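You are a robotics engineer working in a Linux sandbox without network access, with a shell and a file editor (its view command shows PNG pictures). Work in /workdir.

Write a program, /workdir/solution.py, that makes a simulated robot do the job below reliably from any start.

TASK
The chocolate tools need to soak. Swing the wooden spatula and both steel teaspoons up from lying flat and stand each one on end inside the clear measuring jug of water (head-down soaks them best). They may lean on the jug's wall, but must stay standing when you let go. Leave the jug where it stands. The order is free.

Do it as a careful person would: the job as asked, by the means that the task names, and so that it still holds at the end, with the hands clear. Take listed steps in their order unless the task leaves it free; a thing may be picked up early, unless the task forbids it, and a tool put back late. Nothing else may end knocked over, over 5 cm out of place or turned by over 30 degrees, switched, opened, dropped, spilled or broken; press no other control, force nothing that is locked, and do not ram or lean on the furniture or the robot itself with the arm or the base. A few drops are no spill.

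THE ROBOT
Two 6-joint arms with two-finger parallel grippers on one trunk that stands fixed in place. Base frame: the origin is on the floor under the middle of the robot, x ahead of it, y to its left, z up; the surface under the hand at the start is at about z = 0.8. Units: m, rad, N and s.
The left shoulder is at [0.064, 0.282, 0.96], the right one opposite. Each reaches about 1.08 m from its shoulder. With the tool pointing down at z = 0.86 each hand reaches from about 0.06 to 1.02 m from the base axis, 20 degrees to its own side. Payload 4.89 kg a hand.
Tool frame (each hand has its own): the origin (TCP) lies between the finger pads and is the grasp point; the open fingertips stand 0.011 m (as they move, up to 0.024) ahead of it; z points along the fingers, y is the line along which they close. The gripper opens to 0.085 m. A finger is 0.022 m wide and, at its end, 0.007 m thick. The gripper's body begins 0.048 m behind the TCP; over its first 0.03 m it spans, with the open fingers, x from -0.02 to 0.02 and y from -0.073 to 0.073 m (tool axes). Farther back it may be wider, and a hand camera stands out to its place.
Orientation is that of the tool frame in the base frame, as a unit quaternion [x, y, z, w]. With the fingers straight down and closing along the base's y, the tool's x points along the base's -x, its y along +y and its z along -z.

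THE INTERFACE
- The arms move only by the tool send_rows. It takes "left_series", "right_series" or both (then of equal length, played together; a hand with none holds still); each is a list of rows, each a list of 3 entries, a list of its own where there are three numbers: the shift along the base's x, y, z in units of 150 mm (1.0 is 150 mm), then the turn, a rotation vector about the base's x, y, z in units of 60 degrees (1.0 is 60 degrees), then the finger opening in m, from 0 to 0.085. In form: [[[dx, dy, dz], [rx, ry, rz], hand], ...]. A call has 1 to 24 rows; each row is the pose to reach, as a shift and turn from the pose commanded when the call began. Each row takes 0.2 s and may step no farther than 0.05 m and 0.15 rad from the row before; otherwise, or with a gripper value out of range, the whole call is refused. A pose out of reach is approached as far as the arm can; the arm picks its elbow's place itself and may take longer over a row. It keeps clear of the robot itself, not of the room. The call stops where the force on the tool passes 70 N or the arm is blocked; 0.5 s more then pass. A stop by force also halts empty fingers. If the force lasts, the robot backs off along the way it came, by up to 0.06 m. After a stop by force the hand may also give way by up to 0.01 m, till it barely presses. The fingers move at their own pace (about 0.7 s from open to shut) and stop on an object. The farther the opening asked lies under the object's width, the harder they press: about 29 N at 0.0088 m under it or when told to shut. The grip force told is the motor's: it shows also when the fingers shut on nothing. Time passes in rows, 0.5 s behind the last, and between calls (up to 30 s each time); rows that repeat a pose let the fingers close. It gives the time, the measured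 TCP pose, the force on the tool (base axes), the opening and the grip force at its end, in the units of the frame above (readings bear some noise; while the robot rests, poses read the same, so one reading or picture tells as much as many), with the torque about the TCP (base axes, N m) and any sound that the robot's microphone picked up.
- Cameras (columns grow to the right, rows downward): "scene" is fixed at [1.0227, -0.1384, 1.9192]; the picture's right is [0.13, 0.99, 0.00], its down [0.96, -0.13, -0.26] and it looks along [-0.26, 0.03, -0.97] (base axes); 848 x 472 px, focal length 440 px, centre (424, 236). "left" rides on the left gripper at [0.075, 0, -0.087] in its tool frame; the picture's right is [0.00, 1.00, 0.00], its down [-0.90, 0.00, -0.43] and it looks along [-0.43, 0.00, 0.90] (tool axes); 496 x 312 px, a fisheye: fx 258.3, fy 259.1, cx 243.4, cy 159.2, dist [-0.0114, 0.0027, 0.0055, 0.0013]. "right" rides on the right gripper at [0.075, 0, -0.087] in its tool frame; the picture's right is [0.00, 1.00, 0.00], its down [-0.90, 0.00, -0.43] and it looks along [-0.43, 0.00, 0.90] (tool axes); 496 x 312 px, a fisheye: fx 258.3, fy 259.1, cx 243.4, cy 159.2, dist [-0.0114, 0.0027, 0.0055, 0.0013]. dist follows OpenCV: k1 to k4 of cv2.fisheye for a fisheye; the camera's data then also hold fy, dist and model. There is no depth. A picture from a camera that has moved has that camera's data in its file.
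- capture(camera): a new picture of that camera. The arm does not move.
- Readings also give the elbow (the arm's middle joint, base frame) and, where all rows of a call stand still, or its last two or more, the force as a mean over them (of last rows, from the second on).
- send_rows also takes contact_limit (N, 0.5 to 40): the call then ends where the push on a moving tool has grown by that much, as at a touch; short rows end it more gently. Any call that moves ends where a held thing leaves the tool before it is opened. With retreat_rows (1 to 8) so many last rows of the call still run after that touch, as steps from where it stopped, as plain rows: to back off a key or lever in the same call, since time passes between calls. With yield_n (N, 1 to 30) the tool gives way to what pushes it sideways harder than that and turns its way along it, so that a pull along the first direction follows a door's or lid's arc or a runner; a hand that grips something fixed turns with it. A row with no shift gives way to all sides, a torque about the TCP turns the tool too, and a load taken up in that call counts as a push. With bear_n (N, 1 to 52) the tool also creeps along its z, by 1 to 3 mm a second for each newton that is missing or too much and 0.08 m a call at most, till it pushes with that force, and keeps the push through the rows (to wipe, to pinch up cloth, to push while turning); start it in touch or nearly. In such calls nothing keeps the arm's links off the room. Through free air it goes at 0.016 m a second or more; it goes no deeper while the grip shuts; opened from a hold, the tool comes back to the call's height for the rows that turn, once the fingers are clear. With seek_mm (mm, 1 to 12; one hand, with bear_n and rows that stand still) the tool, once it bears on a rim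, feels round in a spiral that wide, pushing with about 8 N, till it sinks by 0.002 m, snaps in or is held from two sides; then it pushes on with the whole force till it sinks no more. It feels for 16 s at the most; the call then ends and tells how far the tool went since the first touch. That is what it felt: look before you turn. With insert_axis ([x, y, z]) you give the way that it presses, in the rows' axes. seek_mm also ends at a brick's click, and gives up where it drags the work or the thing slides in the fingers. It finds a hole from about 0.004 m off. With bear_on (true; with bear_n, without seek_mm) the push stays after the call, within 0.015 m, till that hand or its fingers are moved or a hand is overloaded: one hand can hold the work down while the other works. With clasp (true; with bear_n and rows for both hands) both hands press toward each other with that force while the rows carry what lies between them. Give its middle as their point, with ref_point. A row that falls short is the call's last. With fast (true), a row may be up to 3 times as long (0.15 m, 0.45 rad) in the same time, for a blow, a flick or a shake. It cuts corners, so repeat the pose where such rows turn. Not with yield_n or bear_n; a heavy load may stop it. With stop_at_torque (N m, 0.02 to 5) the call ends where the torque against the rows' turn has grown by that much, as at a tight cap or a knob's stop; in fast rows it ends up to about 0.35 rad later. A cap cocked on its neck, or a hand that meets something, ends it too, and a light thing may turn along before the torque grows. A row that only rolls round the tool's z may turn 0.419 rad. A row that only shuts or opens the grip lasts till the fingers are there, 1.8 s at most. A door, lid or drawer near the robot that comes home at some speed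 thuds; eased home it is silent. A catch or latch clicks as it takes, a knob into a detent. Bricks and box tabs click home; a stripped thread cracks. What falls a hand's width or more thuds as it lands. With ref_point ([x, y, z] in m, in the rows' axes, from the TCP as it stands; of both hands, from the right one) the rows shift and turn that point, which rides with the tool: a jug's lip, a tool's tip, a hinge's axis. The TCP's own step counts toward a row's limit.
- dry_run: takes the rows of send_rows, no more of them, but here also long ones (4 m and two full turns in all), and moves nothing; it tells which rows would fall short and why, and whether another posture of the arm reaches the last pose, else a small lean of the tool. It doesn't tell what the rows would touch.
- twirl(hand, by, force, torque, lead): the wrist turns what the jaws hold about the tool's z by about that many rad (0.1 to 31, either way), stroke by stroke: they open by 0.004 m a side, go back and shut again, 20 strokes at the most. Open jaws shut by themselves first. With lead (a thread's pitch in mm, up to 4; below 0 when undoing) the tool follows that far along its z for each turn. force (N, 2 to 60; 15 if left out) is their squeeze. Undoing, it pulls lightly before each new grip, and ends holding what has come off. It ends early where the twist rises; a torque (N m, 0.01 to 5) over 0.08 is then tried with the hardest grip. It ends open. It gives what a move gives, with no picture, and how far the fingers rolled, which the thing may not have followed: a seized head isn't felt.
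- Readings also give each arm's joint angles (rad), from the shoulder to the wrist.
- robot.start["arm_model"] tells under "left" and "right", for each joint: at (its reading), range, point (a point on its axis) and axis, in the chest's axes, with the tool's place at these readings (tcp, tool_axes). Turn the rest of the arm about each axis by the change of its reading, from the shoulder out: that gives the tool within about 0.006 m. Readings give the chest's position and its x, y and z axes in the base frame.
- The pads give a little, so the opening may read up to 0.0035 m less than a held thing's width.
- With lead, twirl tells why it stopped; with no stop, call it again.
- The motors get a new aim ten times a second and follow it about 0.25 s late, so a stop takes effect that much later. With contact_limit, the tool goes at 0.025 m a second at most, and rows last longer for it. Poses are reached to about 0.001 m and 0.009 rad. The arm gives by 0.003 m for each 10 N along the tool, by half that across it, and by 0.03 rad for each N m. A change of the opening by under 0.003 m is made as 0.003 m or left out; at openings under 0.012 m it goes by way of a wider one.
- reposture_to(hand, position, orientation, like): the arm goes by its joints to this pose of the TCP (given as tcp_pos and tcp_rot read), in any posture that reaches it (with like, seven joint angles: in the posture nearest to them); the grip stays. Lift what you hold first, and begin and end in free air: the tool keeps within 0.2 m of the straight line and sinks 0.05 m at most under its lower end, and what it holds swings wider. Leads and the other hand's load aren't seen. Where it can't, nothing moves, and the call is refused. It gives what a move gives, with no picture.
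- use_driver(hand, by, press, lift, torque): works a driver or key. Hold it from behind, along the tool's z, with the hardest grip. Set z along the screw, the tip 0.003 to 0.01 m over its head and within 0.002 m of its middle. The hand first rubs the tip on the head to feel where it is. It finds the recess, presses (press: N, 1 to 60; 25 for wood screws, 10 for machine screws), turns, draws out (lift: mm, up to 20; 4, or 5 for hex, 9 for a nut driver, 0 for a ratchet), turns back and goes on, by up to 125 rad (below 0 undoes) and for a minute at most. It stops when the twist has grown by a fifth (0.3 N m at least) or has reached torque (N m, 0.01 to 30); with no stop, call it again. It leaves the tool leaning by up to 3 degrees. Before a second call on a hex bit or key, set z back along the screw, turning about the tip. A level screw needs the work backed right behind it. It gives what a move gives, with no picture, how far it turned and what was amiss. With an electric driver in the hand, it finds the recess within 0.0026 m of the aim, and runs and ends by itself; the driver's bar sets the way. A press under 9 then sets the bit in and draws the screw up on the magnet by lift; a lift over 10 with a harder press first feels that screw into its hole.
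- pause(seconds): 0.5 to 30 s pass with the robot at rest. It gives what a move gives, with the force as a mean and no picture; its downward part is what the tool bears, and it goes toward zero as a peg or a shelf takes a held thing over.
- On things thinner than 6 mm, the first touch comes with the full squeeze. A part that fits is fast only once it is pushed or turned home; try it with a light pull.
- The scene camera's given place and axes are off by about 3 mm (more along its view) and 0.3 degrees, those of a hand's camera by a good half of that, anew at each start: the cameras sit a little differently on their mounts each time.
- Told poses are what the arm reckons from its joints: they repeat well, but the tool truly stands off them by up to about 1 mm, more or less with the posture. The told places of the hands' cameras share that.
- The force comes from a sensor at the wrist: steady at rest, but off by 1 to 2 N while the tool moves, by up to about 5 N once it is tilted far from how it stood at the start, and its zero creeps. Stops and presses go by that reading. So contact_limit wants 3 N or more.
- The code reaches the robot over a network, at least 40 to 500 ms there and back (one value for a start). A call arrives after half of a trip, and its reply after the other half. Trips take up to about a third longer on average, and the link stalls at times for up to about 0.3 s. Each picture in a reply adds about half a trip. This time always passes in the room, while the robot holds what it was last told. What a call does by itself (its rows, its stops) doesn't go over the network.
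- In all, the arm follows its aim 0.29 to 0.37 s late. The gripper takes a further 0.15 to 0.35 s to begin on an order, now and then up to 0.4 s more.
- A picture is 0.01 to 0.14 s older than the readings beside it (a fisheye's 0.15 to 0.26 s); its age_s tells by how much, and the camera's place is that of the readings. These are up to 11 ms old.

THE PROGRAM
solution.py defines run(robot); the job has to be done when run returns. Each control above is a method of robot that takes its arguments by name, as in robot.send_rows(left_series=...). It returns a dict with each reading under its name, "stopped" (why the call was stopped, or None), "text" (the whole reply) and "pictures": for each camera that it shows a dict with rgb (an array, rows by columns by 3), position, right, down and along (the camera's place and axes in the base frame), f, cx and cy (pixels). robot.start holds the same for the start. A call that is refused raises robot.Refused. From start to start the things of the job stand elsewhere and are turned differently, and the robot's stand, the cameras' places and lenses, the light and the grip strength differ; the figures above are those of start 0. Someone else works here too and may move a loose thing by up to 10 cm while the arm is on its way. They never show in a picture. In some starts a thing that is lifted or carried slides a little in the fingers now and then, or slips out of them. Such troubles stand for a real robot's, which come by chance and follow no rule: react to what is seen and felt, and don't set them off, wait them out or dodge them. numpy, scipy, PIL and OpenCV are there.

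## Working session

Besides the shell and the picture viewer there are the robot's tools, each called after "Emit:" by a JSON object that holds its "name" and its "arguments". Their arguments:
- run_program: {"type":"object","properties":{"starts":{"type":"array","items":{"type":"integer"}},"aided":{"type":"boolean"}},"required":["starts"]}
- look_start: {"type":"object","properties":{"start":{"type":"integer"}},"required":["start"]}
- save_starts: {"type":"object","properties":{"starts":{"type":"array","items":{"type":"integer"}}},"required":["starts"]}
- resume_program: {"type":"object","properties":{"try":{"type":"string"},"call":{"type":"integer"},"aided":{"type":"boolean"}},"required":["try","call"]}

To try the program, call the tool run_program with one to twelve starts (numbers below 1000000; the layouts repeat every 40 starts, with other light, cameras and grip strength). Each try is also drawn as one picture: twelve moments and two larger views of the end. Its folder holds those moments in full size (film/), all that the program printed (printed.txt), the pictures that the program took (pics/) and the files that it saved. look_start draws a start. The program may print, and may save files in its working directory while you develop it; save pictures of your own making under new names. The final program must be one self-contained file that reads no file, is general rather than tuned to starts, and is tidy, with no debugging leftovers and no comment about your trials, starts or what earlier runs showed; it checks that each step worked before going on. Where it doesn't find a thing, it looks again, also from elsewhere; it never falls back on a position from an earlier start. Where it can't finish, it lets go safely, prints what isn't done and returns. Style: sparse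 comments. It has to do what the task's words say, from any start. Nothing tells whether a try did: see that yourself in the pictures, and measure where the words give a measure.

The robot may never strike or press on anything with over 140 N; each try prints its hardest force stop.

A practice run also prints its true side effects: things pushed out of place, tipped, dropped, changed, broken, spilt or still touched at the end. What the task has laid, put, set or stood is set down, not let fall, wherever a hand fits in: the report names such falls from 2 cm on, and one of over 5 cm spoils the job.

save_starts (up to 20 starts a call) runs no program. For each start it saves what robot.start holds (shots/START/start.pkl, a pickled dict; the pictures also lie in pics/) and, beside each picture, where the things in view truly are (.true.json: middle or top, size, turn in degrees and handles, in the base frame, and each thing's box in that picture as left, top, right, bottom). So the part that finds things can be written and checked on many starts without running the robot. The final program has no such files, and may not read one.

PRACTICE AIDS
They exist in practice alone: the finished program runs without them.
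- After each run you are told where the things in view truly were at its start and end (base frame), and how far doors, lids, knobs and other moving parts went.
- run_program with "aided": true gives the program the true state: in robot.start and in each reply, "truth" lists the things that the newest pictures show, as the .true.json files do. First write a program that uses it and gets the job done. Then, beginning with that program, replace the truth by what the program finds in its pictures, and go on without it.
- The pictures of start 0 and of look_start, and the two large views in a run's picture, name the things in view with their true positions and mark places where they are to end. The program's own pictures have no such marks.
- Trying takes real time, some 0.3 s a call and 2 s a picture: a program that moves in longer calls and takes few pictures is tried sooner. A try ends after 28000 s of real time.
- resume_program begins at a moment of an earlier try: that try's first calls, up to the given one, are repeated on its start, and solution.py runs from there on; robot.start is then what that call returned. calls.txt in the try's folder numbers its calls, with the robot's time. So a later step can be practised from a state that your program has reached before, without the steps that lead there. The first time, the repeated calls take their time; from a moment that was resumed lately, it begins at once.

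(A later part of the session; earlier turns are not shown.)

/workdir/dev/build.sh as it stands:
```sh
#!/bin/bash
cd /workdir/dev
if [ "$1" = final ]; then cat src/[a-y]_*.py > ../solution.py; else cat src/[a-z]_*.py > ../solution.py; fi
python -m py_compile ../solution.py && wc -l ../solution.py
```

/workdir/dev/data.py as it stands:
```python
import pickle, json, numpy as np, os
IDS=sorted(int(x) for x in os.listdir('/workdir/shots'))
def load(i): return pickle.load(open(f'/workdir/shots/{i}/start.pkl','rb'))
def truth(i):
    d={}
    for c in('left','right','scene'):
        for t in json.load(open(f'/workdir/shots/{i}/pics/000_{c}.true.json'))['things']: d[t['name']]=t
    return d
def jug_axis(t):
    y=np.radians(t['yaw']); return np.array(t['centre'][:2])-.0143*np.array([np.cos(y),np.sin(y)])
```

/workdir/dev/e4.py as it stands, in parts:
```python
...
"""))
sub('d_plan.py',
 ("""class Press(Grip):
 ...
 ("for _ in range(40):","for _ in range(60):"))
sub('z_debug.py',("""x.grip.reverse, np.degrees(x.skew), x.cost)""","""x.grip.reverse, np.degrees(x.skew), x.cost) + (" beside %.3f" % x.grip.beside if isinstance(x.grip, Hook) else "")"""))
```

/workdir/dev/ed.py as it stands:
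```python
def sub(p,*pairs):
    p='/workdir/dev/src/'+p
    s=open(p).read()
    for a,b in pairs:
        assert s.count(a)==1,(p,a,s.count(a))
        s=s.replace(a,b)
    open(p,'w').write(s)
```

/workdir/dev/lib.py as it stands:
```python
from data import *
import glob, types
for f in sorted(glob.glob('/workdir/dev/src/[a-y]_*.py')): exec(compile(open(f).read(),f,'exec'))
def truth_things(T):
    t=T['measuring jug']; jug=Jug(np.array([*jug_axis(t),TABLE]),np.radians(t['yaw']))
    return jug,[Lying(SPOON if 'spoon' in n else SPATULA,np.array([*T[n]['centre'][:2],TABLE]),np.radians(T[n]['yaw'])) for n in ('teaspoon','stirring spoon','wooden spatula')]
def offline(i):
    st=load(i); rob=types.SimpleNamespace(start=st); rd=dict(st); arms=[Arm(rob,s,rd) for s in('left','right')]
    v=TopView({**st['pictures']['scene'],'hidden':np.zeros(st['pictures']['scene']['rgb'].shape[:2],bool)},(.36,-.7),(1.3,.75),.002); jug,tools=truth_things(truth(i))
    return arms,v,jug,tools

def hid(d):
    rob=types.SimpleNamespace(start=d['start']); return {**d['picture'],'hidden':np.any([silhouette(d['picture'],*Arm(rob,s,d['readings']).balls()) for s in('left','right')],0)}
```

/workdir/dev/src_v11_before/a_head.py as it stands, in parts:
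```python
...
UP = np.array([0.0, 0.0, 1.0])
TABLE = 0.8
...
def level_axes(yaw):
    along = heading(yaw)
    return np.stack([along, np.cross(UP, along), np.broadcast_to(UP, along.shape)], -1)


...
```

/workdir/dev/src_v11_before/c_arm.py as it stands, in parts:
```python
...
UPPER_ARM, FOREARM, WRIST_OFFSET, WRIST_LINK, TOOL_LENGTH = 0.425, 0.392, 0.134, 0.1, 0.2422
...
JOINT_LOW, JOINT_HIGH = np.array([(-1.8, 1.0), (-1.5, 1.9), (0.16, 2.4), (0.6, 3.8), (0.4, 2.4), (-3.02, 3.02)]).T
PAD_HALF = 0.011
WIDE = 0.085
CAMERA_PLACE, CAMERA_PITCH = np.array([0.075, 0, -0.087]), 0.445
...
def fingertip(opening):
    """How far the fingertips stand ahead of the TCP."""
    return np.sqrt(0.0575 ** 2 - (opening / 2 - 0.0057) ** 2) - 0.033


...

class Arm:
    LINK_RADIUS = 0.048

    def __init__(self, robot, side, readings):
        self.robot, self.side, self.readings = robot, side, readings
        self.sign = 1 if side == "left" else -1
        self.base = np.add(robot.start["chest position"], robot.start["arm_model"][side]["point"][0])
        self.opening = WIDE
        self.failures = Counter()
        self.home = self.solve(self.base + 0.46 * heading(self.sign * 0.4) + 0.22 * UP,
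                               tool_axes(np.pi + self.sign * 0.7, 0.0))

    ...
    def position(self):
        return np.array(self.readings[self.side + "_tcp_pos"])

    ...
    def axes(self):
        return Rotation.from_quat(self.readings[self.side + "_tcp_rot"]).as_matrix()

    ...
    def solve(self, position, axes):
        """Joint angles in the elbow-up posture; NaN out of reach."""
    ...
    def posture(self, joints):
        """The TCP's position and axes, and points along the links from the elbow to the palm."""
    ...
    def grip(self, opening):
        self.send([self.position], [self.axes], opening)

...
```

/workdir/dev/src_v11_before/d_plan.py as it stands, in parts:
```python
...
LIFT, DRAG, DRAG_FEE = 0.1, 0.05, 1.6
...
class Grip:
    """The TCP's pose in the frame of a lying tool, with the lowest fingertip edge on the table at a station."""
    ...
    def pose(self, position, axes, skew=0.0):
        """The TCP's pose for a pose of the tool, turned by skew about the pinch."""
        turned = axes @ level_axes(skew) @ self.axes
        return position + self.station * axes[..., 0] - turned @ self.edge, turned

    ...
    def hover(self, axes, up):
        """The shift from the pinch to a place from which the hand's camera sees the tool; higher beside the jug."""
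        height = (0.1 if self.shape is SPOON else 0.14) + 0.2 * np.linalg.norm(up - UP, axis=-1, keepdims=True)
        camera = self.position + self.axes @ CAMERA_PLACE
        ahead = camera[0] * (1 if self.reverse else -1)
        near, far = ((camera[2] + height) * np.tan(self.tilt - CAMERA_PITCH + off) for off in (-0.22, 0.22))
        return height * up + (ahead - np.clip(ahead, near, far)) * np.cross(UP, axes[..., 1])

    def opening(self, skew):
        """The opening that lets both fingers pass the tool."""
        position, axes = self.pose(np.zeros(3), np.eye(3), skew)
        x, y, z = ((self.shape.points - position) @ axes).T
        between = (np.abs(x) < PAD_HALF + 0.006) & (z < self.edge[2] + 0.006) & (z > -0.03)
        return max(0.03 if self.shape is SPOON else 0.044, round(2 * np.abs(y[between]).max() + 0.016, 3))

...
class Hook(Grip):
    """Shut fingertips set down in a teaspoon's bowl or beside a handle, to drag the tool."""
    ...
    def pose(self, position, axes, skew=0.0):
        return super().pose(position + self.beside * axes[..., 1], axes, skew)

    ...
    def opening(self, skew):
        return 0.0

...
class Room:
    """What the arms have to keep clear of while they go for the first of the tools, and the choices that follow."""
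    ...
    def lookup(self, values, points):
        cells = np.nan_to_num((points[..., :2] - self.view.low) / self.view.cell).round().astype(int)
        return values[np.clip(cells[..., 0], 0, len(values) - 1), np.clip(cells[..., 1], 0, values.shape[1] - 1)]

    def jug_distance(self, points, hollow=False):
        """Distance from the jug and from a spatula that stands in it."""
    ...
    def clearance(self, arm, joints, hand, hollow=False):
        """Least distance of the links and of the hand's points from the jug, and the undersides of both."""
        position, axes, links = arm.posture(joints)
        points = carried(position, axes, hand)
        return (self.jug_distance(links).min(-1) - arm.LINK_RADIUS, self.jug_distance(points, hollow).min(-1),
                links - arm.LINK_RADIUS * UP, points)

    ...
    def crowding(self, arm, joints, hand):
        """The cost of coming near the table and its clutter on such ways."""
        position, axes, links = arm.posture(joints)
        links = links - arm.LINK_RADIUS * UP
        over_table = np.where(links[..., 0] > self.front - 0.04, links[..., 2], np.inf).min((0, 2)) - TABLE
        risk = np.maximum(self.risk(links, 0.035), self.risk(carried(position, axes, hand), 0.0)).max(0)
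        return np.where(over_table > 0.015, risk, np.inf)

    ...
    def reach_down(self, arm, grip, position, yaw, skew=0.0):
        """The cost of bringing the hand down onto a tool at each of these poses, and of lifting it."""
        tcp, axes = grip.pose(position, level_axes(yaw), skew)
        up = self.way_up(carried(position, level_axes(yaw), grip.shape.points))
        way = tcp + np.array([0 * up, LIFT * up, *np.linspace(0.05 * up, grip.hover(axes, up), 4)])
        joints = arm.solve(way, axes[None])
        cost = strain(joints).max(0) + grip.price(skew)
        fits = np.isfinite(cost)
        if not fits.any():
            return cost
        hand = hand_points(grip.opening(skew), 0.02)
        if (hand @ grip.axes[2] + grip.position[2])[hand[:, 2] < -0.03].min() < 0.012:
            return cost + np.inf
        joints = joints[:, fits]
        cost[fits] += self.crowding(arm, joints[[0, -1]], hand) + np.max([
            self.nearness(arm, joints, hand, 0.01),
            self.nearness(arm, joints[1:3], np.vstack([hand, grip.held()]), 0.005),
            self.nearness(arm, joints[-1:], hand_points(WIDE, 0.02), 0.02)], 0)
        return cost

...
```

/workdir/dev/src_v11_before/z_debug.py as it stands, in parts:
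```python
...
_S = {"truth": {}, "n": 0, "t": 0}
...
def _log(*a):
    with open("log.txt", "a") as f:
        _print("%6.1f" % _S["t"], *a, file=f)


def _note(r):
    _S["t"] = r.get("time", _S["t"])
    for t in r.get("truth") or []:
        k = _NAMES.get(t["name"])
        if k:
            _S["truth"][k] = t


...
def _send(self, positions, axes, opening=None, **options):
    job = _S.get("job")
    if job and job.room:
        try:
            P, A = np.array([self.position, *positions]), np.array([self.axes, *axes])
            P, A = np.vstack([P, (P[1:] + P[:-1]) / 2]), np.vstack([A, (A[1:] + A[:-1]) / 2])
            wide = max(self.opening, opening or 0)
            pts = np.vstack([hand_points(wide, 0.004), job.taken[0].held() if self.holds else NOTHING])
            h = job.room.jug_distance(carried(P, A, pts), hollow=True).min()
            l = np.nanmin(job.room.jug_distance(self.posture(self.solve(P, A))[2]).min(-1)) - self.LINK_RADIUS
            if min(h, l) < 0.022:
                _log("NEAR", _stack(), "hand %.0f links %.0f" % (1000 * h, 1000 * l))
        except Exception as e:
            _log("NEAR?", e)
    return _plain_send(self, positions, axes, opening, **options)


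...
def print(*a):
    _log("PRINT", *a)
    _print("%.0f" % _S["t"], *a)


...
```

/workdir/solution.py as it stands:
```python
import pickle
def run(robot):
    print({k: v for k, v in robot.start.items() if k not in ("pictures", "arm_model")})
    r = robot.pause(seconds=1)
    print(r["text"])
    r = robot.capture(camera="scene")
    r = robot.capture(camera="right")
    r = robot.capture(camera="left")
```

```bash
cd /workdir/dev; export OMP_NUM_THREADS=1 OPENBLAS_NUM_THREADS=1
(python evalplan.py 0 1 2 3 4 5 6 7 8 9 > pb1.txt & python evalplan.py 10 11 12 13 14 15 16 17 18 19 > pb2.txt; wait)
python - <<'E'
from ed import sub
sub('c_arm.py',
("class Arm:\n    LINK_RADIUS = 0.048\n\n    def", "class Arm:\n    def"),
("PAD_HALF = 0.011\n", "LINK_RADII = np.repeat((0.06, 0.06, 0.056, 0.048), (15, 6, 5, 6))\nPAD_HALF = 0.011\n"))
sub('d_plan.py',
("""        return (self.jug_distance(links).min(-1) - arm.LINK_RADIUS, self.jug_distance(points, hollow).min(-1),
                links - arm.LINK_RADIUS * UP, points)""",
"""        return ((self.jug_distance(links) - LINK_RADII).min(-1), self.jug_distance(points, hollow).min(-1),
                links - LINK_RADII[:, None] * UP, points)"""),
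("links = links - arm.LINK_RADIUS * UP","links = links - LINK_RADII[:, None] * UP"),
("        way = tcp + np.array([0 * up, LIFT * up, *np.linspace(0.05 * up, grip.hover(axes, up), 4)])\n",
 "        lowest = (fingertip(0.01) - fingertip(grip.opening(skew))) * axes[..., 2] - 0.002 * up\n"
 "        way = tcp + np.array([lowest, LIFT * up, *np.linspace(0.05 * up, grip.hover(axes, up), 4)])\n"))
sub('z_debug.py',
("np.nanmin(job.room.jug_distance(self.posture(self.solve(P, A))[2]).min(-1)) - self.LINK_RADIUS","np.nanmin((job.room.jug_distance(self.posture(self.solve(P, A))[2]) - LINK_RADII).min(-1))"),
("""        _note(r)
        self._last = r
        _log("  rows\"""","""        _note(r)
        self._last = r
        for line in r["text"].split("\\n"):
            if "leant" in line or ("hardest" in line and line != _S.get("hardest")):
                _log("LEANT", line)
                _S["hardest"] = line
        _log("  rows\""""))
E
(python evalplan.py 0 1 2 3 4 5 6 7 8 9 > pa1.txt & python evalplan.py 10 11 12 13 14 15 16 17 18 19 > pa2.txt; wait)
cat pb1.txt pb2.txt | sed 's/ [0-9.]*s$//' > pb.txt; cat pa1.txt pa2.txt | sed 's/ [0-9.]*s$//' > pa.txt; diff pb.txt pa.txt
```

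```text
2,4c2,4
<    teaspoon [ 1.08 -0.22] yaw    5  cost 0.47 right u 0.003 tilt -40 rev 1 skew  10 -> spot [ 0.73 -0.32]   40
<    teaspoon [1.   0.15] yaw -149  cost 0.57 left  u -0.012 tilt -32 rev 0 skew -20 -> spot [0.73 0.28]  240
<    spatula  [0.74 0.14] yaw -144  cost 0.33 left  u -0.035 tilt  40 rev 0 skew  10 stand side 150 cost 0.03
---
>    teaspoon [ 1.08 -0.22] yaw    5  cost 0.53 right u 0.003 tilt -40 rev 1 skew  10 -> spot [ 0.73 -0.32]   40
>    teaspoon [1.   0.15] yaw -149  cost 0.70 left  u -0.012 tilt -32 rev 0 skew -20 -> spot [0.73 0.28]  240
>    spatula  [0.74 0.14] yaw -144  cost 0.36 left  u -0.035 tilt  50 rev 0 skew  20 stand side 150 cost 0.03
6c6
<    teaspoon [ 0.94 -0.15] yaw  146  cost 0.42 right u -0.030 tilt  25 rev 1 skew   0 -> spot [ 0.78 -0.2 ]  120
---
>    teaspoon [ 0.94 -0.15] yaw  146  cost 0.45 right u -0.012 tilt  25 rev 1 skew   0 -> spot [ 0.78 -0.2 ]  120
14,16c14,16
<    teaspoon [ 1.05 -0.16] yaw  -33  cost 1.66 right u 0.046 tilt  56 rev 0 skew  84 -> spot [ 1.02 -0.2 ]  -33
<    teaspoon [0.85 0.32] yaw  -54  cost 0.04 left  u -0.003 tilt   0 rev 0 skew   0 -> spot [0.73 0.24]   60
<    spatula  [0.62 0.42] yaw  -86  cost 0.05 left  u -0.035 tilt  50 rev 0 skew   0 stand side 140 cost 0.03
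---
>    teaspoon [ 1.05 -0.16] yaw  -33   NONE 2.4
>    teaspoon [0.85 0.32] yaw  -54  cost 0.04 left  u -0.003 tilt   0 rev 0 skew   0 -> spot [0.73 0.36]   80
>    spatula  [0.62 0.42] yaw  -86  cost 0.10 left  u -0.035 tilt  50 rev 0 skew   0 stand side 140 cost 0.03
18,19c18,19
<    teaspoon [ 0.99 -0.21] yaw   32  cost 0.02 right u -0.033 tilt  56 rev 0 skew   0 stand side 0 cost 0.05
<    teaspoon [0.84 0.16] yaw  -39  cost 0.00 left  u -0.033 tilt  56 rev 0 skew   0 stand side 330 cost 0.05
---
>    teaspoon [ 0.99 -0.21] yaw   32  cost 0.00 right u -0.033 tilt  51 rev 0 skew   0 stand side 0 cost 0.13
>    teaspoon [0.84 0.16] yaw  -39  cost 0.00 left  u -0.033 tilt  51 rev 0 skew   0 stand side 330 cost 0.13
24c24
<    spatula  [0.68 0.25] yaw   93  cost 0.07 right u -0.035 tilt  50 rev 0 skew   0 stand side 0 cost 0.03
---
>    spatula  [0.68 0.25] yaw   93  cost 0.12 right u -0.035 tilt  50 rev 0 skew   0 stand side 0 cost 0.03
31,32c31,32
<    teaspoon [0.93 0.12] yaw   15  cost 2.63 left  u -0.033 tilt  51 rev 0 skew   0 stand side 330 cost 0.13
<    spatula  [0.68 0.17] yaw  -54  cost 0.03 left  u -0.035 tilt  50 rev 0 skew   0 stand side 330 cost 0.03
---
>    teaspoon [0.93 0.12] yaw   15  cost 2.85 left  u -0.033 tilt  51 rev 0 skew   0 stand side 330 cost 0.13
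>    spatula  [0.68 0.17] yaw  -54  cost 0.00 left  u -0.035 tilt  50 rev 0 skew   0 stand side 330 cost 0.03
34c34
<    teaspoon [ 1.06 -0.24] yaw  170  cost 0.52 right u 0.003 tilt -32 rev 0 skew  20 -> spot [ 0.75 -0.36]   40
---
>    teaspoon [ 1.06 -0.24] yaw  170  cost 0.55 right u 0.003 tilt -32 rev 0 skew  20 -> spot [ 0.75 -0.36]   40
42c42
<    teaspoon [ 1.04 -0.11] yaw  -58  cost 0.53 right u 0.046 tilt  56 rev 0 skew 108 -> spot [ 1.   -0.14]  -58
---
>    teaspoon [ 1.04 -0.11] yaw  -58  cost 0.55 right u 0.046 tilt  56 rev 0 skew 108 -> spot [ 1.   -0.14]  -58
47,48c47,48
<    teaspoon [0.96 0.09] yaw  -40  cost 0.00 left  u -0.033 tilt  56 rev 0 skew   0 stand side 330 cost 0.05
<    spatula  [0.73 0.19] yaw   51  cost 0.01 right u -0.035 tilt  50 rev 0 skew   0 stand side 10 cost 0.03
---
>    teaspoon [0.96 0.09] yaw  -40  cost 0.00 left  u -0.033 tilt  51 rev 0 skew   0 stand side 330 cost 0.13
>    spatula  [0.73 0.19] yaw   51  cost 0.05 right u -0.035 tilt  50 rev 0 skew   0 stand side 10 cost 0.03
50c50
<    teaspoon [ 1.   -0.12] yaw  -51  cost 1.50 right u -0.003 tilt -32 rev 1 skew  30 -> spot [ 0.68 -0.24]   60
---
>    teaspoon [ 1.   -0.12] yaw  -51  cost 2.60 left  u -0.033 tilt  51 rev 0 skew   0 stand side 330 cost 0.13
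54,55c54,55
<    teaspoon [ 1.11 -0.27] yaw -162  cost 0.45 right u 0.003 tilt  48 rev 1 skew   0 -> spot [ 0.7  -0.44]  220
<    teaspoon [0.87 0.12] yaw  -51  cost 0.00 left  u -0.033 tilt  56 rev 0 skew   0 stand side 320 cost 0.05
---
>    teaspoon [ 1.11 -0.27] yaw -162  cost 0.54 right u 0.003 tilt  48 rev 1 skew   0 -> spot [ 0.7  -0.44]  220
>    teaspoon [0.87 0.12] yaw  -51  cost 0.04 left  u -0.033 tilt  56 rev 0 skew   0 stand side 320 cost 0.05
59c59
<    teaspoon [0.9  0.08] yaw -151  cost 0.30 left  u 0.003 tilt -15 rev 0 skew   0 -> spot [0.69 0.16]  240
---
>    teaspoon [0.9  0.08] yaw -151  cost 0.26 left  u -0.012 tilt -15 rev 0 skew -10 -> spot [0.69 0.16]  240
62c62
<    teaspoon [ 1.   -0.16] yaw -176  cost 0.17 right u 0.003 tilt -25 rev 0 skew   0 -> spot [ 0.68 -0.4 ]  220
---
>    teaspoon [ 1.   -0.16] yaw -176  cost 0.27 right u 0.003 tilt -25 rev 0 skew  10 -> spot [ 0.68 -0.4 ]  220
64c64
<    spatula  [0.59 0.14] yaw  111  cost 0.17 left  u -0.035 tilt  40 rev 0 skew   0 stand side 320 cost 0.03
---
>    spatula  [0.59 0.14] yaw  111  cost 0.21 left  u -0.035 tilt  40 rev 0 skew   0 stand side 320 cost 0.03
66,68c66,68
<    teaspoon [ 0.92 -0.26] yaw   30  cost 0.01 right u -0.033 tilt  56 rev 0 skew   0 stand side 10 cost 0.05
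<    teaspoon [1.08 0.1 ] yaw -173  cost 1.45 left  u 0.003 tilt  48 rev 1 skew -30 -> spot [0.72 0.28]  300
<    spatula  [0.73 0.1 ] yaw  127  cost 0.38 right u -0.035 tilt  40 rev 0 skew -10 stand side 10 cost 0.03
---
>    teaspoon [ 0.92 -0.26] yaw   30  cost 0.00 right u -0.033 tilt  51 rev 0 skew   0 stand side 10 cost 0.13
>    teaspoon [1.08 0.1 ] yaw -173  cost 0.62 left  u 0.046 tilt  35 rev 0 skew 144 -> spot [1.08 0.15] -173
>    spatula  [0.73 0.1 ] yaw  127  cost 0.37 right u -0.035 tilt  40 rev 0 skew   0 stand side 10 cost 0.03
70,71c70,71
<    teaspoon [ 0.96 -0.19] yaw  -95  cost 0.35 right u 0.003 tilt  25 rev 1 skew -10 -> spot [ 0.73 -0.08]    0
<    teaspoon [1.03 0.2 ] yaw    3  cost 0.25 left  u -0.003 tilt -32 rev 1 skew   0 -> spot [0.73 0.16]   60
---
>    teaspoon [ 0.96 -0.19] yaw  -95  cost 0.35 right u 0.003 tilt  25 rev 1 skew -10 -> spot [ 0.73 -0.48]   40
>    teaspoon [1.03 0.2 ] yaw    3  cost 0.25 left  u -0.003 tilt -32 rev 1 skew   0 -> spot [0.73 0.12]    0
74,75c74,75
<    teaspoon [ 0.95 -0.1 ] yaw   21  cost 0.25 right u -0.012 tilt -15 rev 1 skew   0 -> spot [ 0.68 -0.32]   60
<    teaspoon [0.9  0.18] yaw   14  cost 0.38 left  u -0.003 tilt   0 rev 0 skew   0 -> spot [0.61 0.28]  100
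---
>    teaspoon [ 0.95 -0.1 ] yaw   21  cost 0.29 right u -0.012 tilt -15 rev 1 skew   0 -> spot [ 0.68 -0.32]   60
>    teaspoon [0.9  0.18] yaw   14  cost 0.51 left  u -0.003 tilt   0 rev 0 skew  10 -> spot [0.61 0.28]  100
```

```bash
cd /workdir/dev; export OMP_NUM_THREADS=1 OPENBLAS_NUM_THREADS=1; cat > t52.py <<'E'
from lib import *
cases=[(3,0,'right',Hook(SPOON,0.046,np.radians(56)),84),(12,0,'right',Grip(SPOON,-0.003,np.radians(-32),True),30),(16,1,'left',Grip(SPOON,0.003,np.radians(48),True),-30),(4,0,'right',Grip(SPOON,-0.033,np.radians(56)),0),(7,1,'left',Grip(SPOON,-0.033,np.radians(51)),0)]
for i,k,side,grip,skew in cases:
    arms,v,jug,tools=offline(i); tool=tools[k]; arm=[a for a in arms if a.side==side][0]
    room=Room(v,jug,[],[tool]+[o for o in tools if o is not tool])
    p,a=grip.pose(tool.position,level_axes(tool.yaw),np.radians(skew))
    j=arm.solve(p,a); L=arm.posture(j)[2]; d=room.jug_distance(L)
    print(i,tool.position,jug.position.round(3),'nearest',d.argmin(),[round(d[s].min(),3) for s in (slice(0,15),slice(15,21),slice(21,26),slice(26,32))],'z',[round(L[s,2].min()-TABLE,3) for s in (slice(0,15),slice(15,21),slice(21,26),slice(26,32))],
      'solid',[round(room.lookup(room.to_solid,L[s]).min(),3) for s in (slice(0,15),slice(15,21),slice(21,26),slice(26,32))])
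E
python t52.py
```

```text
3 [ 1.05  -0.157  0.8  ] [ 0.744 -0.288  0.8  ] nearest 21 [np.float64(0.106), np.float64(0.089), np.float64(0.076), np.float64(0.155)] z [np.float64(0.094), np.float64(0.094), np.float64(0.081), np.float64(0.088)] solid [np.float64(0.104), np.float64(0.091), np.float64(0.16), np.float64(0.141)]
12 [ 1.001 -0.117  0.8  ] [ 0.656 -0.058  0.8  ] nearest 21 [np.float64(0.155), np.float64(0.086), np.float64(0.07), np.float64(0.158)] z [np.float64(0.187), np.float64(0.187), np.float64(0.178), np.float64(0.126)] solid [np.float64(0.187), np.float64(0.072), np.float64(0.032), np.float64(0.028)]
16 [1.084 0.099 0.8  ] [ 0.718 -0.158  0.8  ] nearest 21 [np.float64(0.429), np.float64(0.304), np.float64(0.303), np.float64(0.324)] z [np.float64(0.114), np.float64(0.114), np.float64(0.099), np.float64(0.103)] solid [np.float64(0.034), np.float64(0.034), np.float64(0.06), np.float64(0.061)]
4 [ 0.994 -0.214  0.8  ] [ 0.7   -0.144  0.8  ] nearest 21 [np.float64(0.249), np.float64(0.143), np.float64(0.142), np.float64(0.157)] z [np.float64(0.082), np.float64(0.082), np.float64(0.066), np.float64(0.088)] solid [np.float64(0.216), np.float64(0.205), np.float64(0.262), np.float64(0.2)]
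7 [0.932 0.118 0.8  ] [ 0.732 -0.115  0.8  ] nearest 27 [np.float64(0.223), np.float64(0.123), np.float64(0.081), np.float64(0.079)] z [np.float64(0.105), np.float64(0.105), np.float64(0.09), np.float64(0.098)] solid [np.float64(0.179), np.float64(0.164), np.float64(0.11), np.float64(0.02)]
```

```bash
cd /workdir/dev; export OMP_NUM_THREADS=1 OPENBLAS_NUM_THREADS=1; cat src/a_head.py src/c_arm.py > ../solution.py; cat >> ../solution.py <<'E'


def run(robot):
    rd = dict(robot.start)
    arm = Arm(robot, "right", rd)
    def joints(pan, far, z, elev, yaw, roll):
        high = z - arm.base[2]
        elbow = np.arccos((far ** 2 + high ** 2 - UPPER_ARM ** 2 - FOREARM ** 2) / (2 * UPPER_ARM * FOREARM))
        sh = np.arctan2(far, high) - np.arctan2(FOREARM * np.sin(elbow), UPPER_ARM + FOREARM * np.cos(elbow))
        return np.array([pan, sh, elbow, sh + elbow + np.radians(elev), yaw, roll])
    def now():
        return np.delete(rd["right_joint angles"], 2)
    for far, elev, yaw, z0 in ((0.66, 85, 1.57, 0.085), (0.66, 60, 1.57, 0.085), (0.66, 5, -0.35, 0.075), (FAR, 5, -0.35, 0.075)):
        j = joints(PAN, far, TABLE + 0.25, elev, yaw, 3.0 if yaw > 0 else 1.57)
        p, a, _ = arm.posture(j)
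        try:
            rd.update(robot.reposture_to(hand="right", position=p.tolist(), orientation=Rotation.from_matrix(a).as_quat().tolist(), like=np.insert(j, 2, 0).tolist()))
        except robot.Refused as e:
            print("refused", e); continue
        print("wanted", j.round(2), "got", now())
        if np.abs(now() - j)[:5].max() > 0.1:
            continue
        arm.line(arm.position + (z0 - 0.25) * UP, step=0.015)
        for k in range(40):
            goal = arm.position - 0.0015 * UP
            arm.line(goal)
            L = arm.posture(now())[2]
            lines = [l for l in rd["text"].split("\n") if "leant" in l]
            if lines or arm.position[2] - goal[2] > 0.0009 or rd["stopped"] or abs(rd["right_wrist_force"][2]) > 9:
                print(k, lines, rd["stopped"], rd["right_wrist_force"], "lag %.4f" % (arm.position[2] - goal[2]), "first", L[14].round(4), "second", L[20].round(4), "i21", L[21].round(4), "third", L[25].round(4))
                if lines or rd["stopped"] or arm.position[2] - goal[2] > 0.0012:
                    break
        arm.line(arm.position + 0.2 * UP, step=0.015)
E
cat > t53.py <<'E'
from lib import *
arms,v,jug,tools=offline(0); room=Room(v,jug,[],tools); print(room.front,jug.position,[t.position for t in tools],arms[1].base)
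for y in np.arange(-0.62,-0.2,0.04): print(round(y,2),' '.join('%4.0f'%(1000*room.lookup(room.to_anything,np.array([x,y,0]))) for x in np.arange(0.6,1.1,0.04)))
E
python t53.py
```

```text
0.5780000000000002 [ 0.72219186 -0.14395444  0.8       ] [array([ 1.075, -0.215,  0.8  ]), array([1.002, 0.149, 0.8  ]), array([0.738, 0.145, 0.8  ])] [ 0.0599 -0.42    0.96  ]
-0.62   86   86   67   30    7    6   34   18   14   14   27   40    0
-0.58  126  108   68   32   18   30   28    2    2    2   24   52   26
-0.54  157  121   88   64   58   62   22   18   21   32   20   30   32
-0.5  176  144  118  101   98   64   24   13    6   33   30    6   20
-0.46  201  174  153  136   96   56   17   22   15   13   20   40   19
-0.42  230  207  182  144  106   72   44   32   13   26    6   34   32
-0.38  214  218  188  148  108   68   29    9   16   22   40   52   59
-0.34  174  179  192  155  117   82   54   41   20   18   43   72   93
-0.3  134  141  158  142  103   65   33   30   11   14   31   37   67
-0.26   94  104  126  141  101   62   24   16   24   24   18   22   28
-0.22   54   70  100  135  114   81   57   53   58   30    0    0    0
```

View /workdir/start0/pics/000_scene.png

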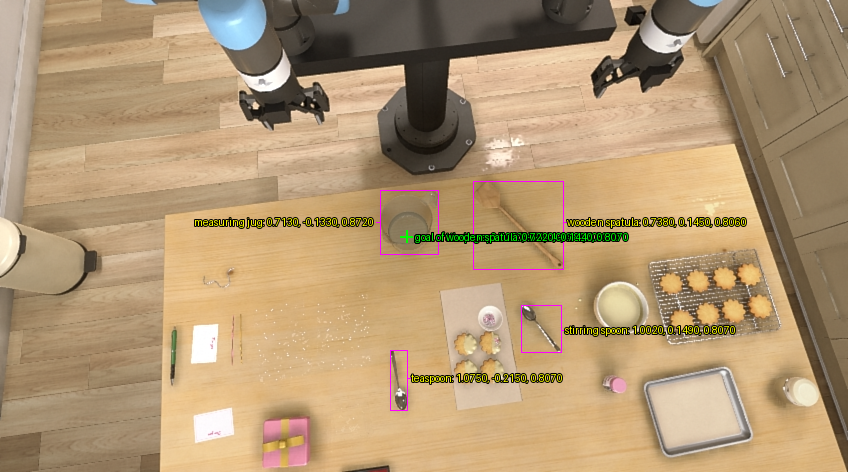

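```bash
cd /workdir; sed -i 's/(0.66, 5, -0.35, 0.075), (FAR, 5, -0.35, 0.075)/(0.66, 5, -2.79, 0.075), (0.45, 5, -2.79, 0.065)/; s/joints(PAN,/joints(0.03,/; s/3.0 if yaw > 0 else 1.57/3.0/' solution.py; tail -32 solution.py | head -16
```

```text
def run(robot):
    rd = dict(robot.start)
    arm = Arm(robot, "right", rd)
    def joints(pan, far, z, elev, yaw, roll):
        high = z - arm.base[2]
        elbow = np.arccos((far ** 2 + high ** 2 - UPPER_ARM ** 2 - FOREARM ** 2) / (2 * UPPER_ARM * FOREARM))
        sh = np.arctan2(far, high) - np.arctan2(FOREARM * np.sin(elbow), UPPER_ARM + FOREARM * np.cos(elbow))
        return np.array([pan, sh, elbow, sh + elbow + np.radians(elev), yaw, roll])
    def now():
        return np.delete(rd["right_joint angles"], 2)
    for far, elev, yaw, z0 in ((0.66, 85, 1.57, 0.085), (0.66, 60, 1.57, 0.085), (0.66, 5, -2.79, 0.075), (0.45, 5, -2.79, 0.065)):
        j = joints(0.03, far, TABLE + 0.25, elev, yaw, 3.0)
        p, a, _ = arm.posture(j)
        try:
            rd.update(robot.reposture_to(hand="right", position=p.tolist(), orientation=Rotation.from_matrix(a).as_quat().tolist(), like=np.insert(j, 2, 0).tolist()))
```

Emit:
{"name": "run_program", "arguments": {"starts": [0], "aided": true}}

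```text
start 0: the program ran to its end; ended at 80 s after 52 calls; force stops 0; side effects: none; picture: runs/036_start0/film.png
truly, at the start (base frame, m): stirring spoon middle [1.002, 0.149, 0.807], turned -149.0 degrees; measuring jug middle [0.713, -0.133, 0.872], turned 130.0 degrees; teaspoon middle [1.075, -0.215, 0.807], turned 5.0 degrees; wooden spatula middle [0.738, 0.145, 0.806], turned -144.0 degrees
truly, at the end (base frame, m): stirring spoon middle [1.002, 0.149, 0.807], turned -149.0 degrees; measuring jug middle [0.713, -0.133, 0.872], turned 130.0 degrees; teaspoon middle [1.075, -0.215, 0.807], turned 5.0 degrees; wooden spatula middle [0.738, 0.145, 0.806], turned -144.0 degrees; bent silver twist tie middle [0.777, -0.637, 0.801]
wanted [0.03 0.85 1.24 3.57 1.57 3.  ] got [ 0.03   0.74   0.894 -0.028 -1.569 -0.14 ]
wanted [0.03 0.85 1.24 3.13 1.57 3.  ] got [0.03  0.845 1.234 3.124 1.571 3.005]
12 [] None [-2.5, -0.7, -1.6] lag 0.0010 first [ 0.7197 -0.3995  0.8673] second [ 0.7156 -0.2656  0.8673] i21 [ 0.7056 -0.2659  0.85  ] third [ 0.7657 -0.264   0.9538]
13 ['the right forearm leant on something, up to 15 N'] None [-2.7, -1.0, -1.5] lag 0.0020 first [ 0.7201 -0.3995  0.8665] second [ 0.7159 -0.2656  0.8665] i21 [ 0.706  -0.2659  0.8492] third [ 0.7659 -0.264   0.9531]
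wanted [ 0.03  0.85  1.24  2.17 -2.79  3.  ] got [ 0.03   0.845  1.239  2.169 -2.786  3.002]
5 ['the right forearm leant on something, up to 8 N'] None [-3.0, -3.4, 2.6] lag 0.0016 first [ 0.7192 -0.4002  0.8667] second [ 0.7152 -0.2663  0.8667] i21 [ 0.6953 -0.2669  0.865 ] third [ 0.8148 -0.2633  0.8752]
wanted [ 0.03  0.46  1.95  2.5  -2.79  3.  ] got [ 0.03   0.454  1.955  2.482 -2.787  3.012]
15 ['the right wrist leant on something, up to 19 N'] None [-3.4, -3.9, 2.6] lag 0.0012 first [ 0.5095 -0.4065  0.8409] second [ 0.5055 -0.2726  0.8409] i21 [ 0.4856 -0.2732  0.8391] third [ 0.6051 -0.2696  0.8498]
```

```bash
cd /workdir/dev; export OMP_NUM_THREADS=1 OPENBLAS_NUM_THREADS=1
python - <<'E'
from ed import sub
sub('c_arm.py',("np.repeat((0.06, 0.06, 0.056, 0.048), (15, 6, 5, 6))","np.repeat((0.058, 0.068, 0.052, 0.049), (14, 1, 6, 11))"))
sub('d_plan.py',("over_table > 0.015","over_table > 0.007"))
E
(python evalplan.py 0 1 2 3 4 5 6 7 8 9 > pa1.txt & python evalplan.py 10 11 12 13 14 15 16 17 18 19 > pa2.txt; wait)
cat pa1.txt pa2.txt | sed 's/ [0-9.]*s$//' > pa.txt; diff pb.txt pa.txt
```

```text
3,4c3,4
<    teaspoon [1.   0.15] yaw -149  cost 0.57 left  u -0.012 tilt -32 rev 0 skew -20 -> spot [0.73 0.28]  240
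<    spatula  [0.74 0.14] yaw -144  cost 0.33 left  u -0.035 tilt  40 rev 0 skew  10 stand side 150 cost 0.03
---
>    teaspoon [1.   0.15] yaw -149  cost 0.70 left  u -0.012 tilt -32 rev 0 skew -20 -> spot [0.73 0.28]  240
>    spatula  [0.74 0.14] yaw -144  cost 0.36 left  u -0.035 tilt  50 rev 0 skew  20 stand side 150 cost 0.03
6c6
<    teaspoon [ 0.94 -0.15] yaw  146  cost 0.42 right u -0.030 tilt  25 rev 1 skew   0 -> spot [ 0.78 -0.2 ]  120
---
>    teaspoon [ 0.94 -0.15] yaw  146  cost 0.45 right u -0.012 tilt  25 rev 1 skew   0 -> spot [ 0.78 -0.2 ]  120
14c14
<    teaspoon [ 1.05 -0.16] yaw  -33  cost 1.66 right u 0.046 tilt  56 rev 0 skew  84 -> spot [ 1.02 -0.2 ]  -33
---
>    teaspoon [ 1.05 -0.16] yaw  -33  cost 1.74 right u 0.046 tilt  56 rev 0 skew  84 -> spot [ 1.02 -0.2 ]  -33
16c16
<    spatula  [0.62 0.42] yaw  -86  cost 0.05 left  u -0.035 tilt  50 rev 0 skew   0 stand side 140 cost 0.03
---
>    spatula  [0.62 0.42] yaw  -86  cost 0.10 left  u -0.035 tilt  50 rev 0 skew   0 stand side 140 cost 0.03
18c18
<    teaspoon [ 0.99 -0.21] yaw   32  cost 0.02 right u -0.033 tilt  56 rev 0 skew   0 stand side 0 cost 0.05
---
>    teaspoon [ 0.99 -0.21] yaw   32  cost 0.04 right u -0.033 tilt  56 rev 0 skew   0 stand side 0 cost 0.05
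24c24
<    spatula  [0.68 0.25] yaw   93  cost 0.07 right u -0.035 tilt  50 rev 0 skew   0 stand side 0 cost 0.03
---
>    spatula  [0.68 0.25] yaw   93  cost 0.12 right u -0.035 tilt  50 rev 0 skew   0 stand side 0 cost 0.03
31,32c31,32
<    teaspoon [0.93 0.12] yaw   15  cost 2.63 left  u -0.033 tilt  51 rev 0 skew   0 stand side 330 cost 0.13
<    spatula  [0.68 0.17] yaw  -54  cost 0.03 left  u -0.035 tilt  50 rev 0 skew   0 stand side 330 cost 0.03
---
>    teaspoon [0.93 0.12] yaw   15  cost 2.68 left  u -0.033 tilt  51 rev 0 skew   0 stand side 330 cost 0.13
>    spatula  [0.68 0.17] yaw  -54  cost 0.00 left  u -0.035 tilt  50 rev 0 skew   0 stand side 330 cost 0.03
42c42
<    teaspoon [ 1.04 -0.11] yaw  -58  cost 0.53 right u 0.046 tilt  56 rev 0 skew 108 -> spot [ 1.   -0.14]  -58
---
>    teaspoon [ 1.04 -0.11] yaw  -58  cost 0.55 right u 0.046 tilt  56 rev 0 skew 108 -> spot [ 1.   -0.14]  -58
48c48
<    spatula  [0.73 0.19] yaw   51  cost 0.01 right u -0.035 tilt  50 rev 0 skew   0 stand side 10 cost 0.03
---
>    spatula  [0.73 0.19] yaw   51  cost 0.16 right u -0.035 tilt  50 rev 0 skew   0 stand side 10 cost 0.03
50c50
<    teaspoon [ 1.   -0.12] yaw  -51  cost 1.50 right u -0.003 tilt -32 rev 1 skew  30 -> spot [ 0.68 -0.24]   60
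---
>    teaspoon [ 1.   -0.12] yaw  -51  cost 1.75 right u -0.003 tilt  32 rev 0 skew  30 -> spot [ 0.68 -0.24]   60
54c54
<    teaspoon [ 1.11 -0.27] yaw -162  cost 0.45 right u 0.003 tilt  48 rev 1 skew   0 -> spot [ 0.7  -0.44]  220
---
>    teaspoon [ 1.11 -0.27] yaw -162  cost 0.48 right u 0.003 tilt  48 rev 1 skew   0 -> spot [ 0.7  -0.44]  220
59c59
<    teaspoon [0.9  0.08] yaw -151  cost 0.30 left  u 0.003 tilt -15 rev 0 skew   0 -> spot [0.69 0.16]  240
---
>    teaspoon [0.9  0.08] yaw -151  cost 0.26 left  u -0.012 tilt -15 rev 0 skew -10 -> spot [0.69 0.16]  240
67,68c67,68
<    teaspoon [1.08 0.1 ] yaw -173  cost 1.45 left  u 0.003 tilt  48 rev 1 skew -30 -> spot [0.72 0.28]  300
<    spatula  [0.73 0.1 ] yaw  127  cost 0.38 right u -0.035 tilt  40 rev 0 skew -10 stand side 10 cost 0.03
---
>    teaspoon [1.08 0.1 ] yaw -173  cost 0.62 left  u 0.046 tilt  35 rev 0 skew 144 -> spot [1.08 0.15] -173
>    spatula  [0.73 0.1 ] yaw  127  cost 0.38 right u -0.035 tilt  40 rev 0 skew   0 stand side 10 cost 0.03
70,71c70,71
<    teaspoon [ 0.96 -0.19] yaw  -95  cost 0.35 right u 0.003 tilt  25 rev 1 skew -10 -> spot [ 0.73 -0.08]    0
<    teaspoon [1.03 0.2 ] yaw    3  cost 0.25 left  u -0.003 tilt -32 rev 1 skew   0 -> spot [0.73 0.16]   60
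---
>    teaspoon [ 0.96 -0.19] yaw  -95  cost 0.35 right u 0.003 tilt  25 rev 1 skew -10 -> spot [ 0.73 -0.48]   40
>    teaspoon [1.03 0.2 ] yaw    3  cost 0.25 left  u -0.003 tilt -32 rev 1 skew   0 -> spot [0.73 0.12]    0
74,75c74,75
<    teaspoon [ 0.95 -0.1 ] yaw   21  cost 0.25 right u -0.012 tilt -15 rev 1 skew   0 -> spot [ 0.68 -0.32]   60
<    teaspoon [0.9  0.18] yaw   14  cost 0.38 left  u -0.003 tilt   0 rev 0 skew   0 -> spot [0.61 0.28]  100
---
>    teaspoon [ 0.95 -0.1 ] yaw   21  cost 0.29 right u -0.012 tilt -15 rev 1 skew   0 -> spot [ 0.68 -0.32]   60
>    teaspoon [0.9  0.18] yaw   14  cost 0.51 left  u -0.003 tilt   0 rev 0 skew  10 -> spot [0.61 0.28]  100
```

```bash
cd /workdir/dev; cp -r src src_v11; ./build.sh
```

```text
1564 ../solution.py
```

Emit:
{"name": "run_program", "arguments": {"starts": [320,323,324,325,327,330,332,336,337,338], "aided": true}}

```text
start 320: the program ran to its end; ended at 568 s after 363 calls; force stops 0; side effects: none; picture: runs/037_start320/film.png
truly, at the start (base frame, m): stirring spoon middle [1.002, 0.149, 0.807], turned -149.0 degrees; measuring jug middle [0.713, -0.133, 0.872], turned 130.0 degrees; teaspoon middle [1.075, -0.215, 0.807], turned 5.0 degrees; wooden spatula middle [0.738, 0.145, 0.806], turned -145.0 degrees
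truly, at the end (base frame, m): stirring spoon middle [0.756, -0.144, 0.871], turned 165.0 degrees; measuring jug middle [0.713, -0.133, 0.872], turned 130.0 degrees; teaspoon middle [0.704, -0.112, 0.872], turned -54.0 degrees; wooden spatula middle [0.673, -0.132, 0.952], turned -10.0 degrees
truly, parts that move: ink pad lid turns from 0 (shut) to 178 (open) degrees: 178 at the start, 178 to 178 on the way, 178 at the end
152 Trying again: missed the teaspoon
261 Trying again: the teaspoon has rolled in the fingers
347 Trying again: the teaspoon has rolled in the fingers
568 The spatula and both teaspoons stand in the jug.

start 323: the program ran to its end; ended at 421 s after 276 calls; force stops 0; side effects: none; picture: runs/037_start323/film.png
truly, at the start (base frame, m): stirring spoon middle [0.85, 0.317, 0.807], turned -54.0 degrees; measuring jug middle [0.746, -0.274, 0.872], turned 82.0 degrees; teaspoon middle [1.05, -0.157, 0.807], turned -33.0 degrees; wooden spatula middle [0.622, 0.422, 0.806], turned -86.0 degrees
truly, at the end (base frame, m): stirring spoon middle [0.781, -0.291, 0.872], turned 169.0 degrees; measuring jug middle [0.746, -0.274, 0.872], turned 82.0 degrees; teaspoon middle [0.729, -0.255, 0.872], turned -63.0 degrees; wooden spatula middle [0.706, -0.323, 0.95], turned 37.0 degrees
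truly, parts that move: ink pad lid turns from 0 (shut) to 178 (open) degrees: 178 at the start, 178 to 178 on the way, 178 at the end
421 The spatula and both teaspoons stand in the jug.

start 324: the program ran to its end; ended at 243 s after 164 calls; force stops 0; side effects: none; picture: runs/037_start324/film.png
truly, at the start (base frame, m): stirring spoon middle [0.835, 0.155, 0.807], turned -39.0 degrees; measuring jug middle [0.689, -0.153, 0.872], turned -140.0 degrees; teaspoon middle [0.994, -0.214, 0.807], turned 32.0 degrees; wooden spatula middle [0.667, 0.146, 0.806], turned -75.0 degrees
truly, at the end (base frame, m): stirring spoon middle [0.732, -0.162, 0.872], turned 158.0 degrees; measuring jug middle [0.689, -0.153, 0.872], turned -140.0 degrees; teaspoon middle [0.703, -0.107, 0.872], turned -91.0 degrees; wooden spatula middle [0.657, -0.172, 0.95], turned 32.0 degrees
105 Trying again: the right hand did not arrive (stopped in row 3 (right hand): the held thing left the tool; the commanded pose is now the measured one)
234 Backing off: no clear way for the left arm
243 The spatula and both teaspoons stand in the jug.

start 325: the program ran to its end; ended at 399 s after 248 calls; force stops 0; side effects: none; picture: runs/037_start325/film.png
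truly, at the start (base frame, m): stirring spoon middle [0.979, 0.176, 0.807], turned -165.0 degrees; measuring jug middle [0.816, -0.284, 0.872], turned -74.0 degrees; teaspoon middle [0.964, -0.135, 0.807], turned 165.0 degrees; wooden spatula middle [0.679, 0.247, 0.806], turned 93.0 degrees
truly, at the end (base frame, m): stirring spoon middle [0.807, -0.306, 0.872], turned 83.0 degrees; measuring jug middle [0.816, -0.284, 0.872], turned -74.0 degrees; teaspoon middle [0.847, -0.268, 0.872], turned 175.0 degrees; wooden spatula middle [0.773, -0.236, 0.95], turned -37.0 degrees
399 The spatula and both teaspoons stand in the jug.

start 327: the program ran to its end; ended at 335 s after 190 calls; force stops 0; side effects: none; picture: runs/037_start327/film.png
truly, at the start (base frame, m): stirring spoon middle [0.932, 0.118, 0.807], turned 15.0 degrees; measuring jug middle [0.732, -0.101, 0.872], turned 89.0 degrees; teaspoon middle [0.902, -0.216, 0.807], turned -12.0 degrees; wooden spatula middle [0.676, 0.17, 0.806], turned -54.0 degrees
truly, at the end (base frame, m): stirring spoon middle [0.765, -0.131, 0.872], turned 156.0 degrees; measuring jug middle [0.732, -0.101, 0.872], turned 89.0 degrees; teaspoon middle [0.733, -0.08, 0.872], turned -81.0 degrees; wooden spatula middle [0.686, -0.133, 0.943], turned 25.0 degrees
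335 The spatula and both teaspoons stand in the jug.

start 330: the program ran to its end; ended at 539 s after 278 calls; force stops 0; side effects: none; picture: runs/037_start330/film.png
truly, at the start (base frame, m): stirring spoon middle [1.024, 0.247, 0.807], turned -19.0 degrees; measuring jug middle [0.826, -0.117, 0.872], turned 79.0 degrees; teaspoon middle [1.042, -0.11, 0.807], turned -58.0 degrees; wooden spatula middle [0.759, 0.153, 0.806], turned 22.0 degrees
truly, at the end (base frame, m): stirring spoon middle [0.813, -0.096, 0.872], turned -75.0 degrees; measuring jug middle [0.826, -0.117, 0.872], turned 79.0 degrees; teaspoon middle [0.858, -0.123, 0.872], turned -166.0 degrees; wooden spatula middle [0.784, -0.166, 0.95], turned 41.0 degrees
truly, parts that move: ink pad lid turns from 0 (shut) to 178 (open) degrees: 178 at the start, 178 to 178 on the way, 178 at the end
538 The spatula and both teaspoons stand in the jug.

start 332: the program ran to its end; ended at 426 s after 228 calls; force stops 0; side effects: none; picture: runs/037_start332/film.png
truly, at the start (base frame, m): stirring spoon middle [1.056, 0.214, 0.807], turned 3.0 degrees; measuring jug middle [0.669, -0.052, 0.872], turned 25.0 degrees; teaspoon middle [1.001, -0.117, 0.807], turned -51.0 degrees; wooden spatula middle [0.664, 0.284, 0.806], turned -25.0 degrees
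truly, at the end (base frame, m): stirring spoon middle [0.688, -0.072, 0.872], turned 142.0 degrees; measuring jug middle [0.669, -0.052, 0.872], turned 25.0 degrees; teaspoon middle [0.653, -0.024, 0.872], turned -79.0 degrees; wooden spatula middle [0.629, -0.102, 0.95], turned 62.0 degrees; bent silver twist tie middle [0.727, -0.587, 0.801]
truly, parts that move: ink pad lid turns from 0 (shut) to 178 (open) degrees: 178 at the start, 178 to 178 on the way, 178 at the end
426 The spatula and both teaspoons stand in the jug.

start 336: the program ran to its end; ended at 334 s after 184 calls; force stops 0; side effects: none; picture: runs/037_start336/film.png
truly, at the start (base frame, m): stirring spoon middle [1.084, 0.099, 0.807], turned -173.0 degrees; measuring jug middle [0.732, -0.158, 0.872], turned 1.0 degrees; teaspoon middle [0.923, -0.26, 0.807], turned 30.0 degrees; wooden spatula middle [0.729, 0.096, 0.806], turned 127.0 degrees
truly, at the end (base frame, m): stirring spoon middle [0.748, -0.173, 0.872], turned 147.0 degrees; measuring jug middle [0.732, -0.158, 0.872], turned 1.0 degrees; teaspoon middle [0.717, -0.123, 0.872], turned -89.0 degrees; wooden spatula middle [0.68, -0.194, 0.951], turned 49.0 degrees
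334 The spatula and both teaspoons stand in the jug.

start 337: the program ran to its end; ended at 432 s after 229 calls; force stops 0; side effects: none; picture: runs/037_start337/film.png
truly, at the start (base frame, m): stirring spoon middle [1.032, 0.199, 0.807], turned 3.0 degrees; measuring jug middle [0.729, -0.281, 0.872], turned 88.0 degrees; teaspoon middle [0.96, -0.191, 0.807], turned -95.0 degrees; wooden spatula middle [0.741, 0.293, 0.806], turned -171.0 degrees
truly, at the end (base frame, m): stirring spoon middle [0.713, -0.263, 0.872], turned -55.0 degrees; measuring jug middle [0.729, -0.281, 0.872], turned 88.0 degrees; teaspoon middle [0.764, -0.296, 0.872], turned 180.0 degrees; wooden spatula middle [0.697, -0.337, 0.951], turned 59.0 degrees
431 The spatula and both teaspoons stand in the jug.

start 338: the program ran to its end; ended at 884 s after 509 calls; force stops 0; side effects: none; picture: runs/037_start338/film.png
truly, at the start (base frame, m): stirring spoon middle [0.904, 0.18, 0.807], turned 14.0 degrees; measuring jug middle [0.642, -0.119, 0.872], turned 112.0 degrees; teaspoon middle [0.95, -0.096, 0.807], turned 21.0 degrees; wooden spatula middle [0.67, 0.165, 0.806], turned -107.0 degrees
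truly, at the end (base frame, m): stirring spoon middle [0.63, -0.165, 0.872], turned 71.0 degrees; measuring jug middle [0.642, -0.119, 0.872], turned 112.0 degrees; teaspoon middle [0.685, -0.131, 0.872], turned -179.0 degrees; wooden spatula middle [0.62, -0.09, 0.951], turned -57.0 degrees
42 Trying again: the right hand did not arrive (stopped in row 3 (right hand): the held thing left the tool; the commanded pose is now the measured one)
84 Trying again: the left hand did not arrive (stopped in row 3 (left hand): the held thing left the tool; the commanded pose is now the measured one)
136 Trying again: the left hand did not arrive (stopped in row 3 (left hand): the held thing left the tool; the commanded pose is now the measured one)
204 Trying again: the left hand did not arrive (stopped in row 3 (left hand): the held thing left the tool; the commanded pose is now the measured one)
247 Trying again: the left hand did not arrive (stopped in row 7 (left hand): the held thing left the tool; the commanded pose is now the measured one)
291 Trying again: the teaspoon has rolled in the fingers
355 Trying again: the teaspoon has rolled in the fingers
363 Backing off: the left hand did not arrive (stopped in row 3 (left hand): the held thing left the tool; the commanded pose is now the measured one)
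413 Trying again: the teaspoon has rolled in the fingers
471 Trying again: the teaspoon has rolled in the fingers
650 Trying again: the teaspoon has rolled in the fingers
717 Trying again: the teaspoon has rolled in the fingers
884 The spatula and both teaspoons stand in the jug.
```

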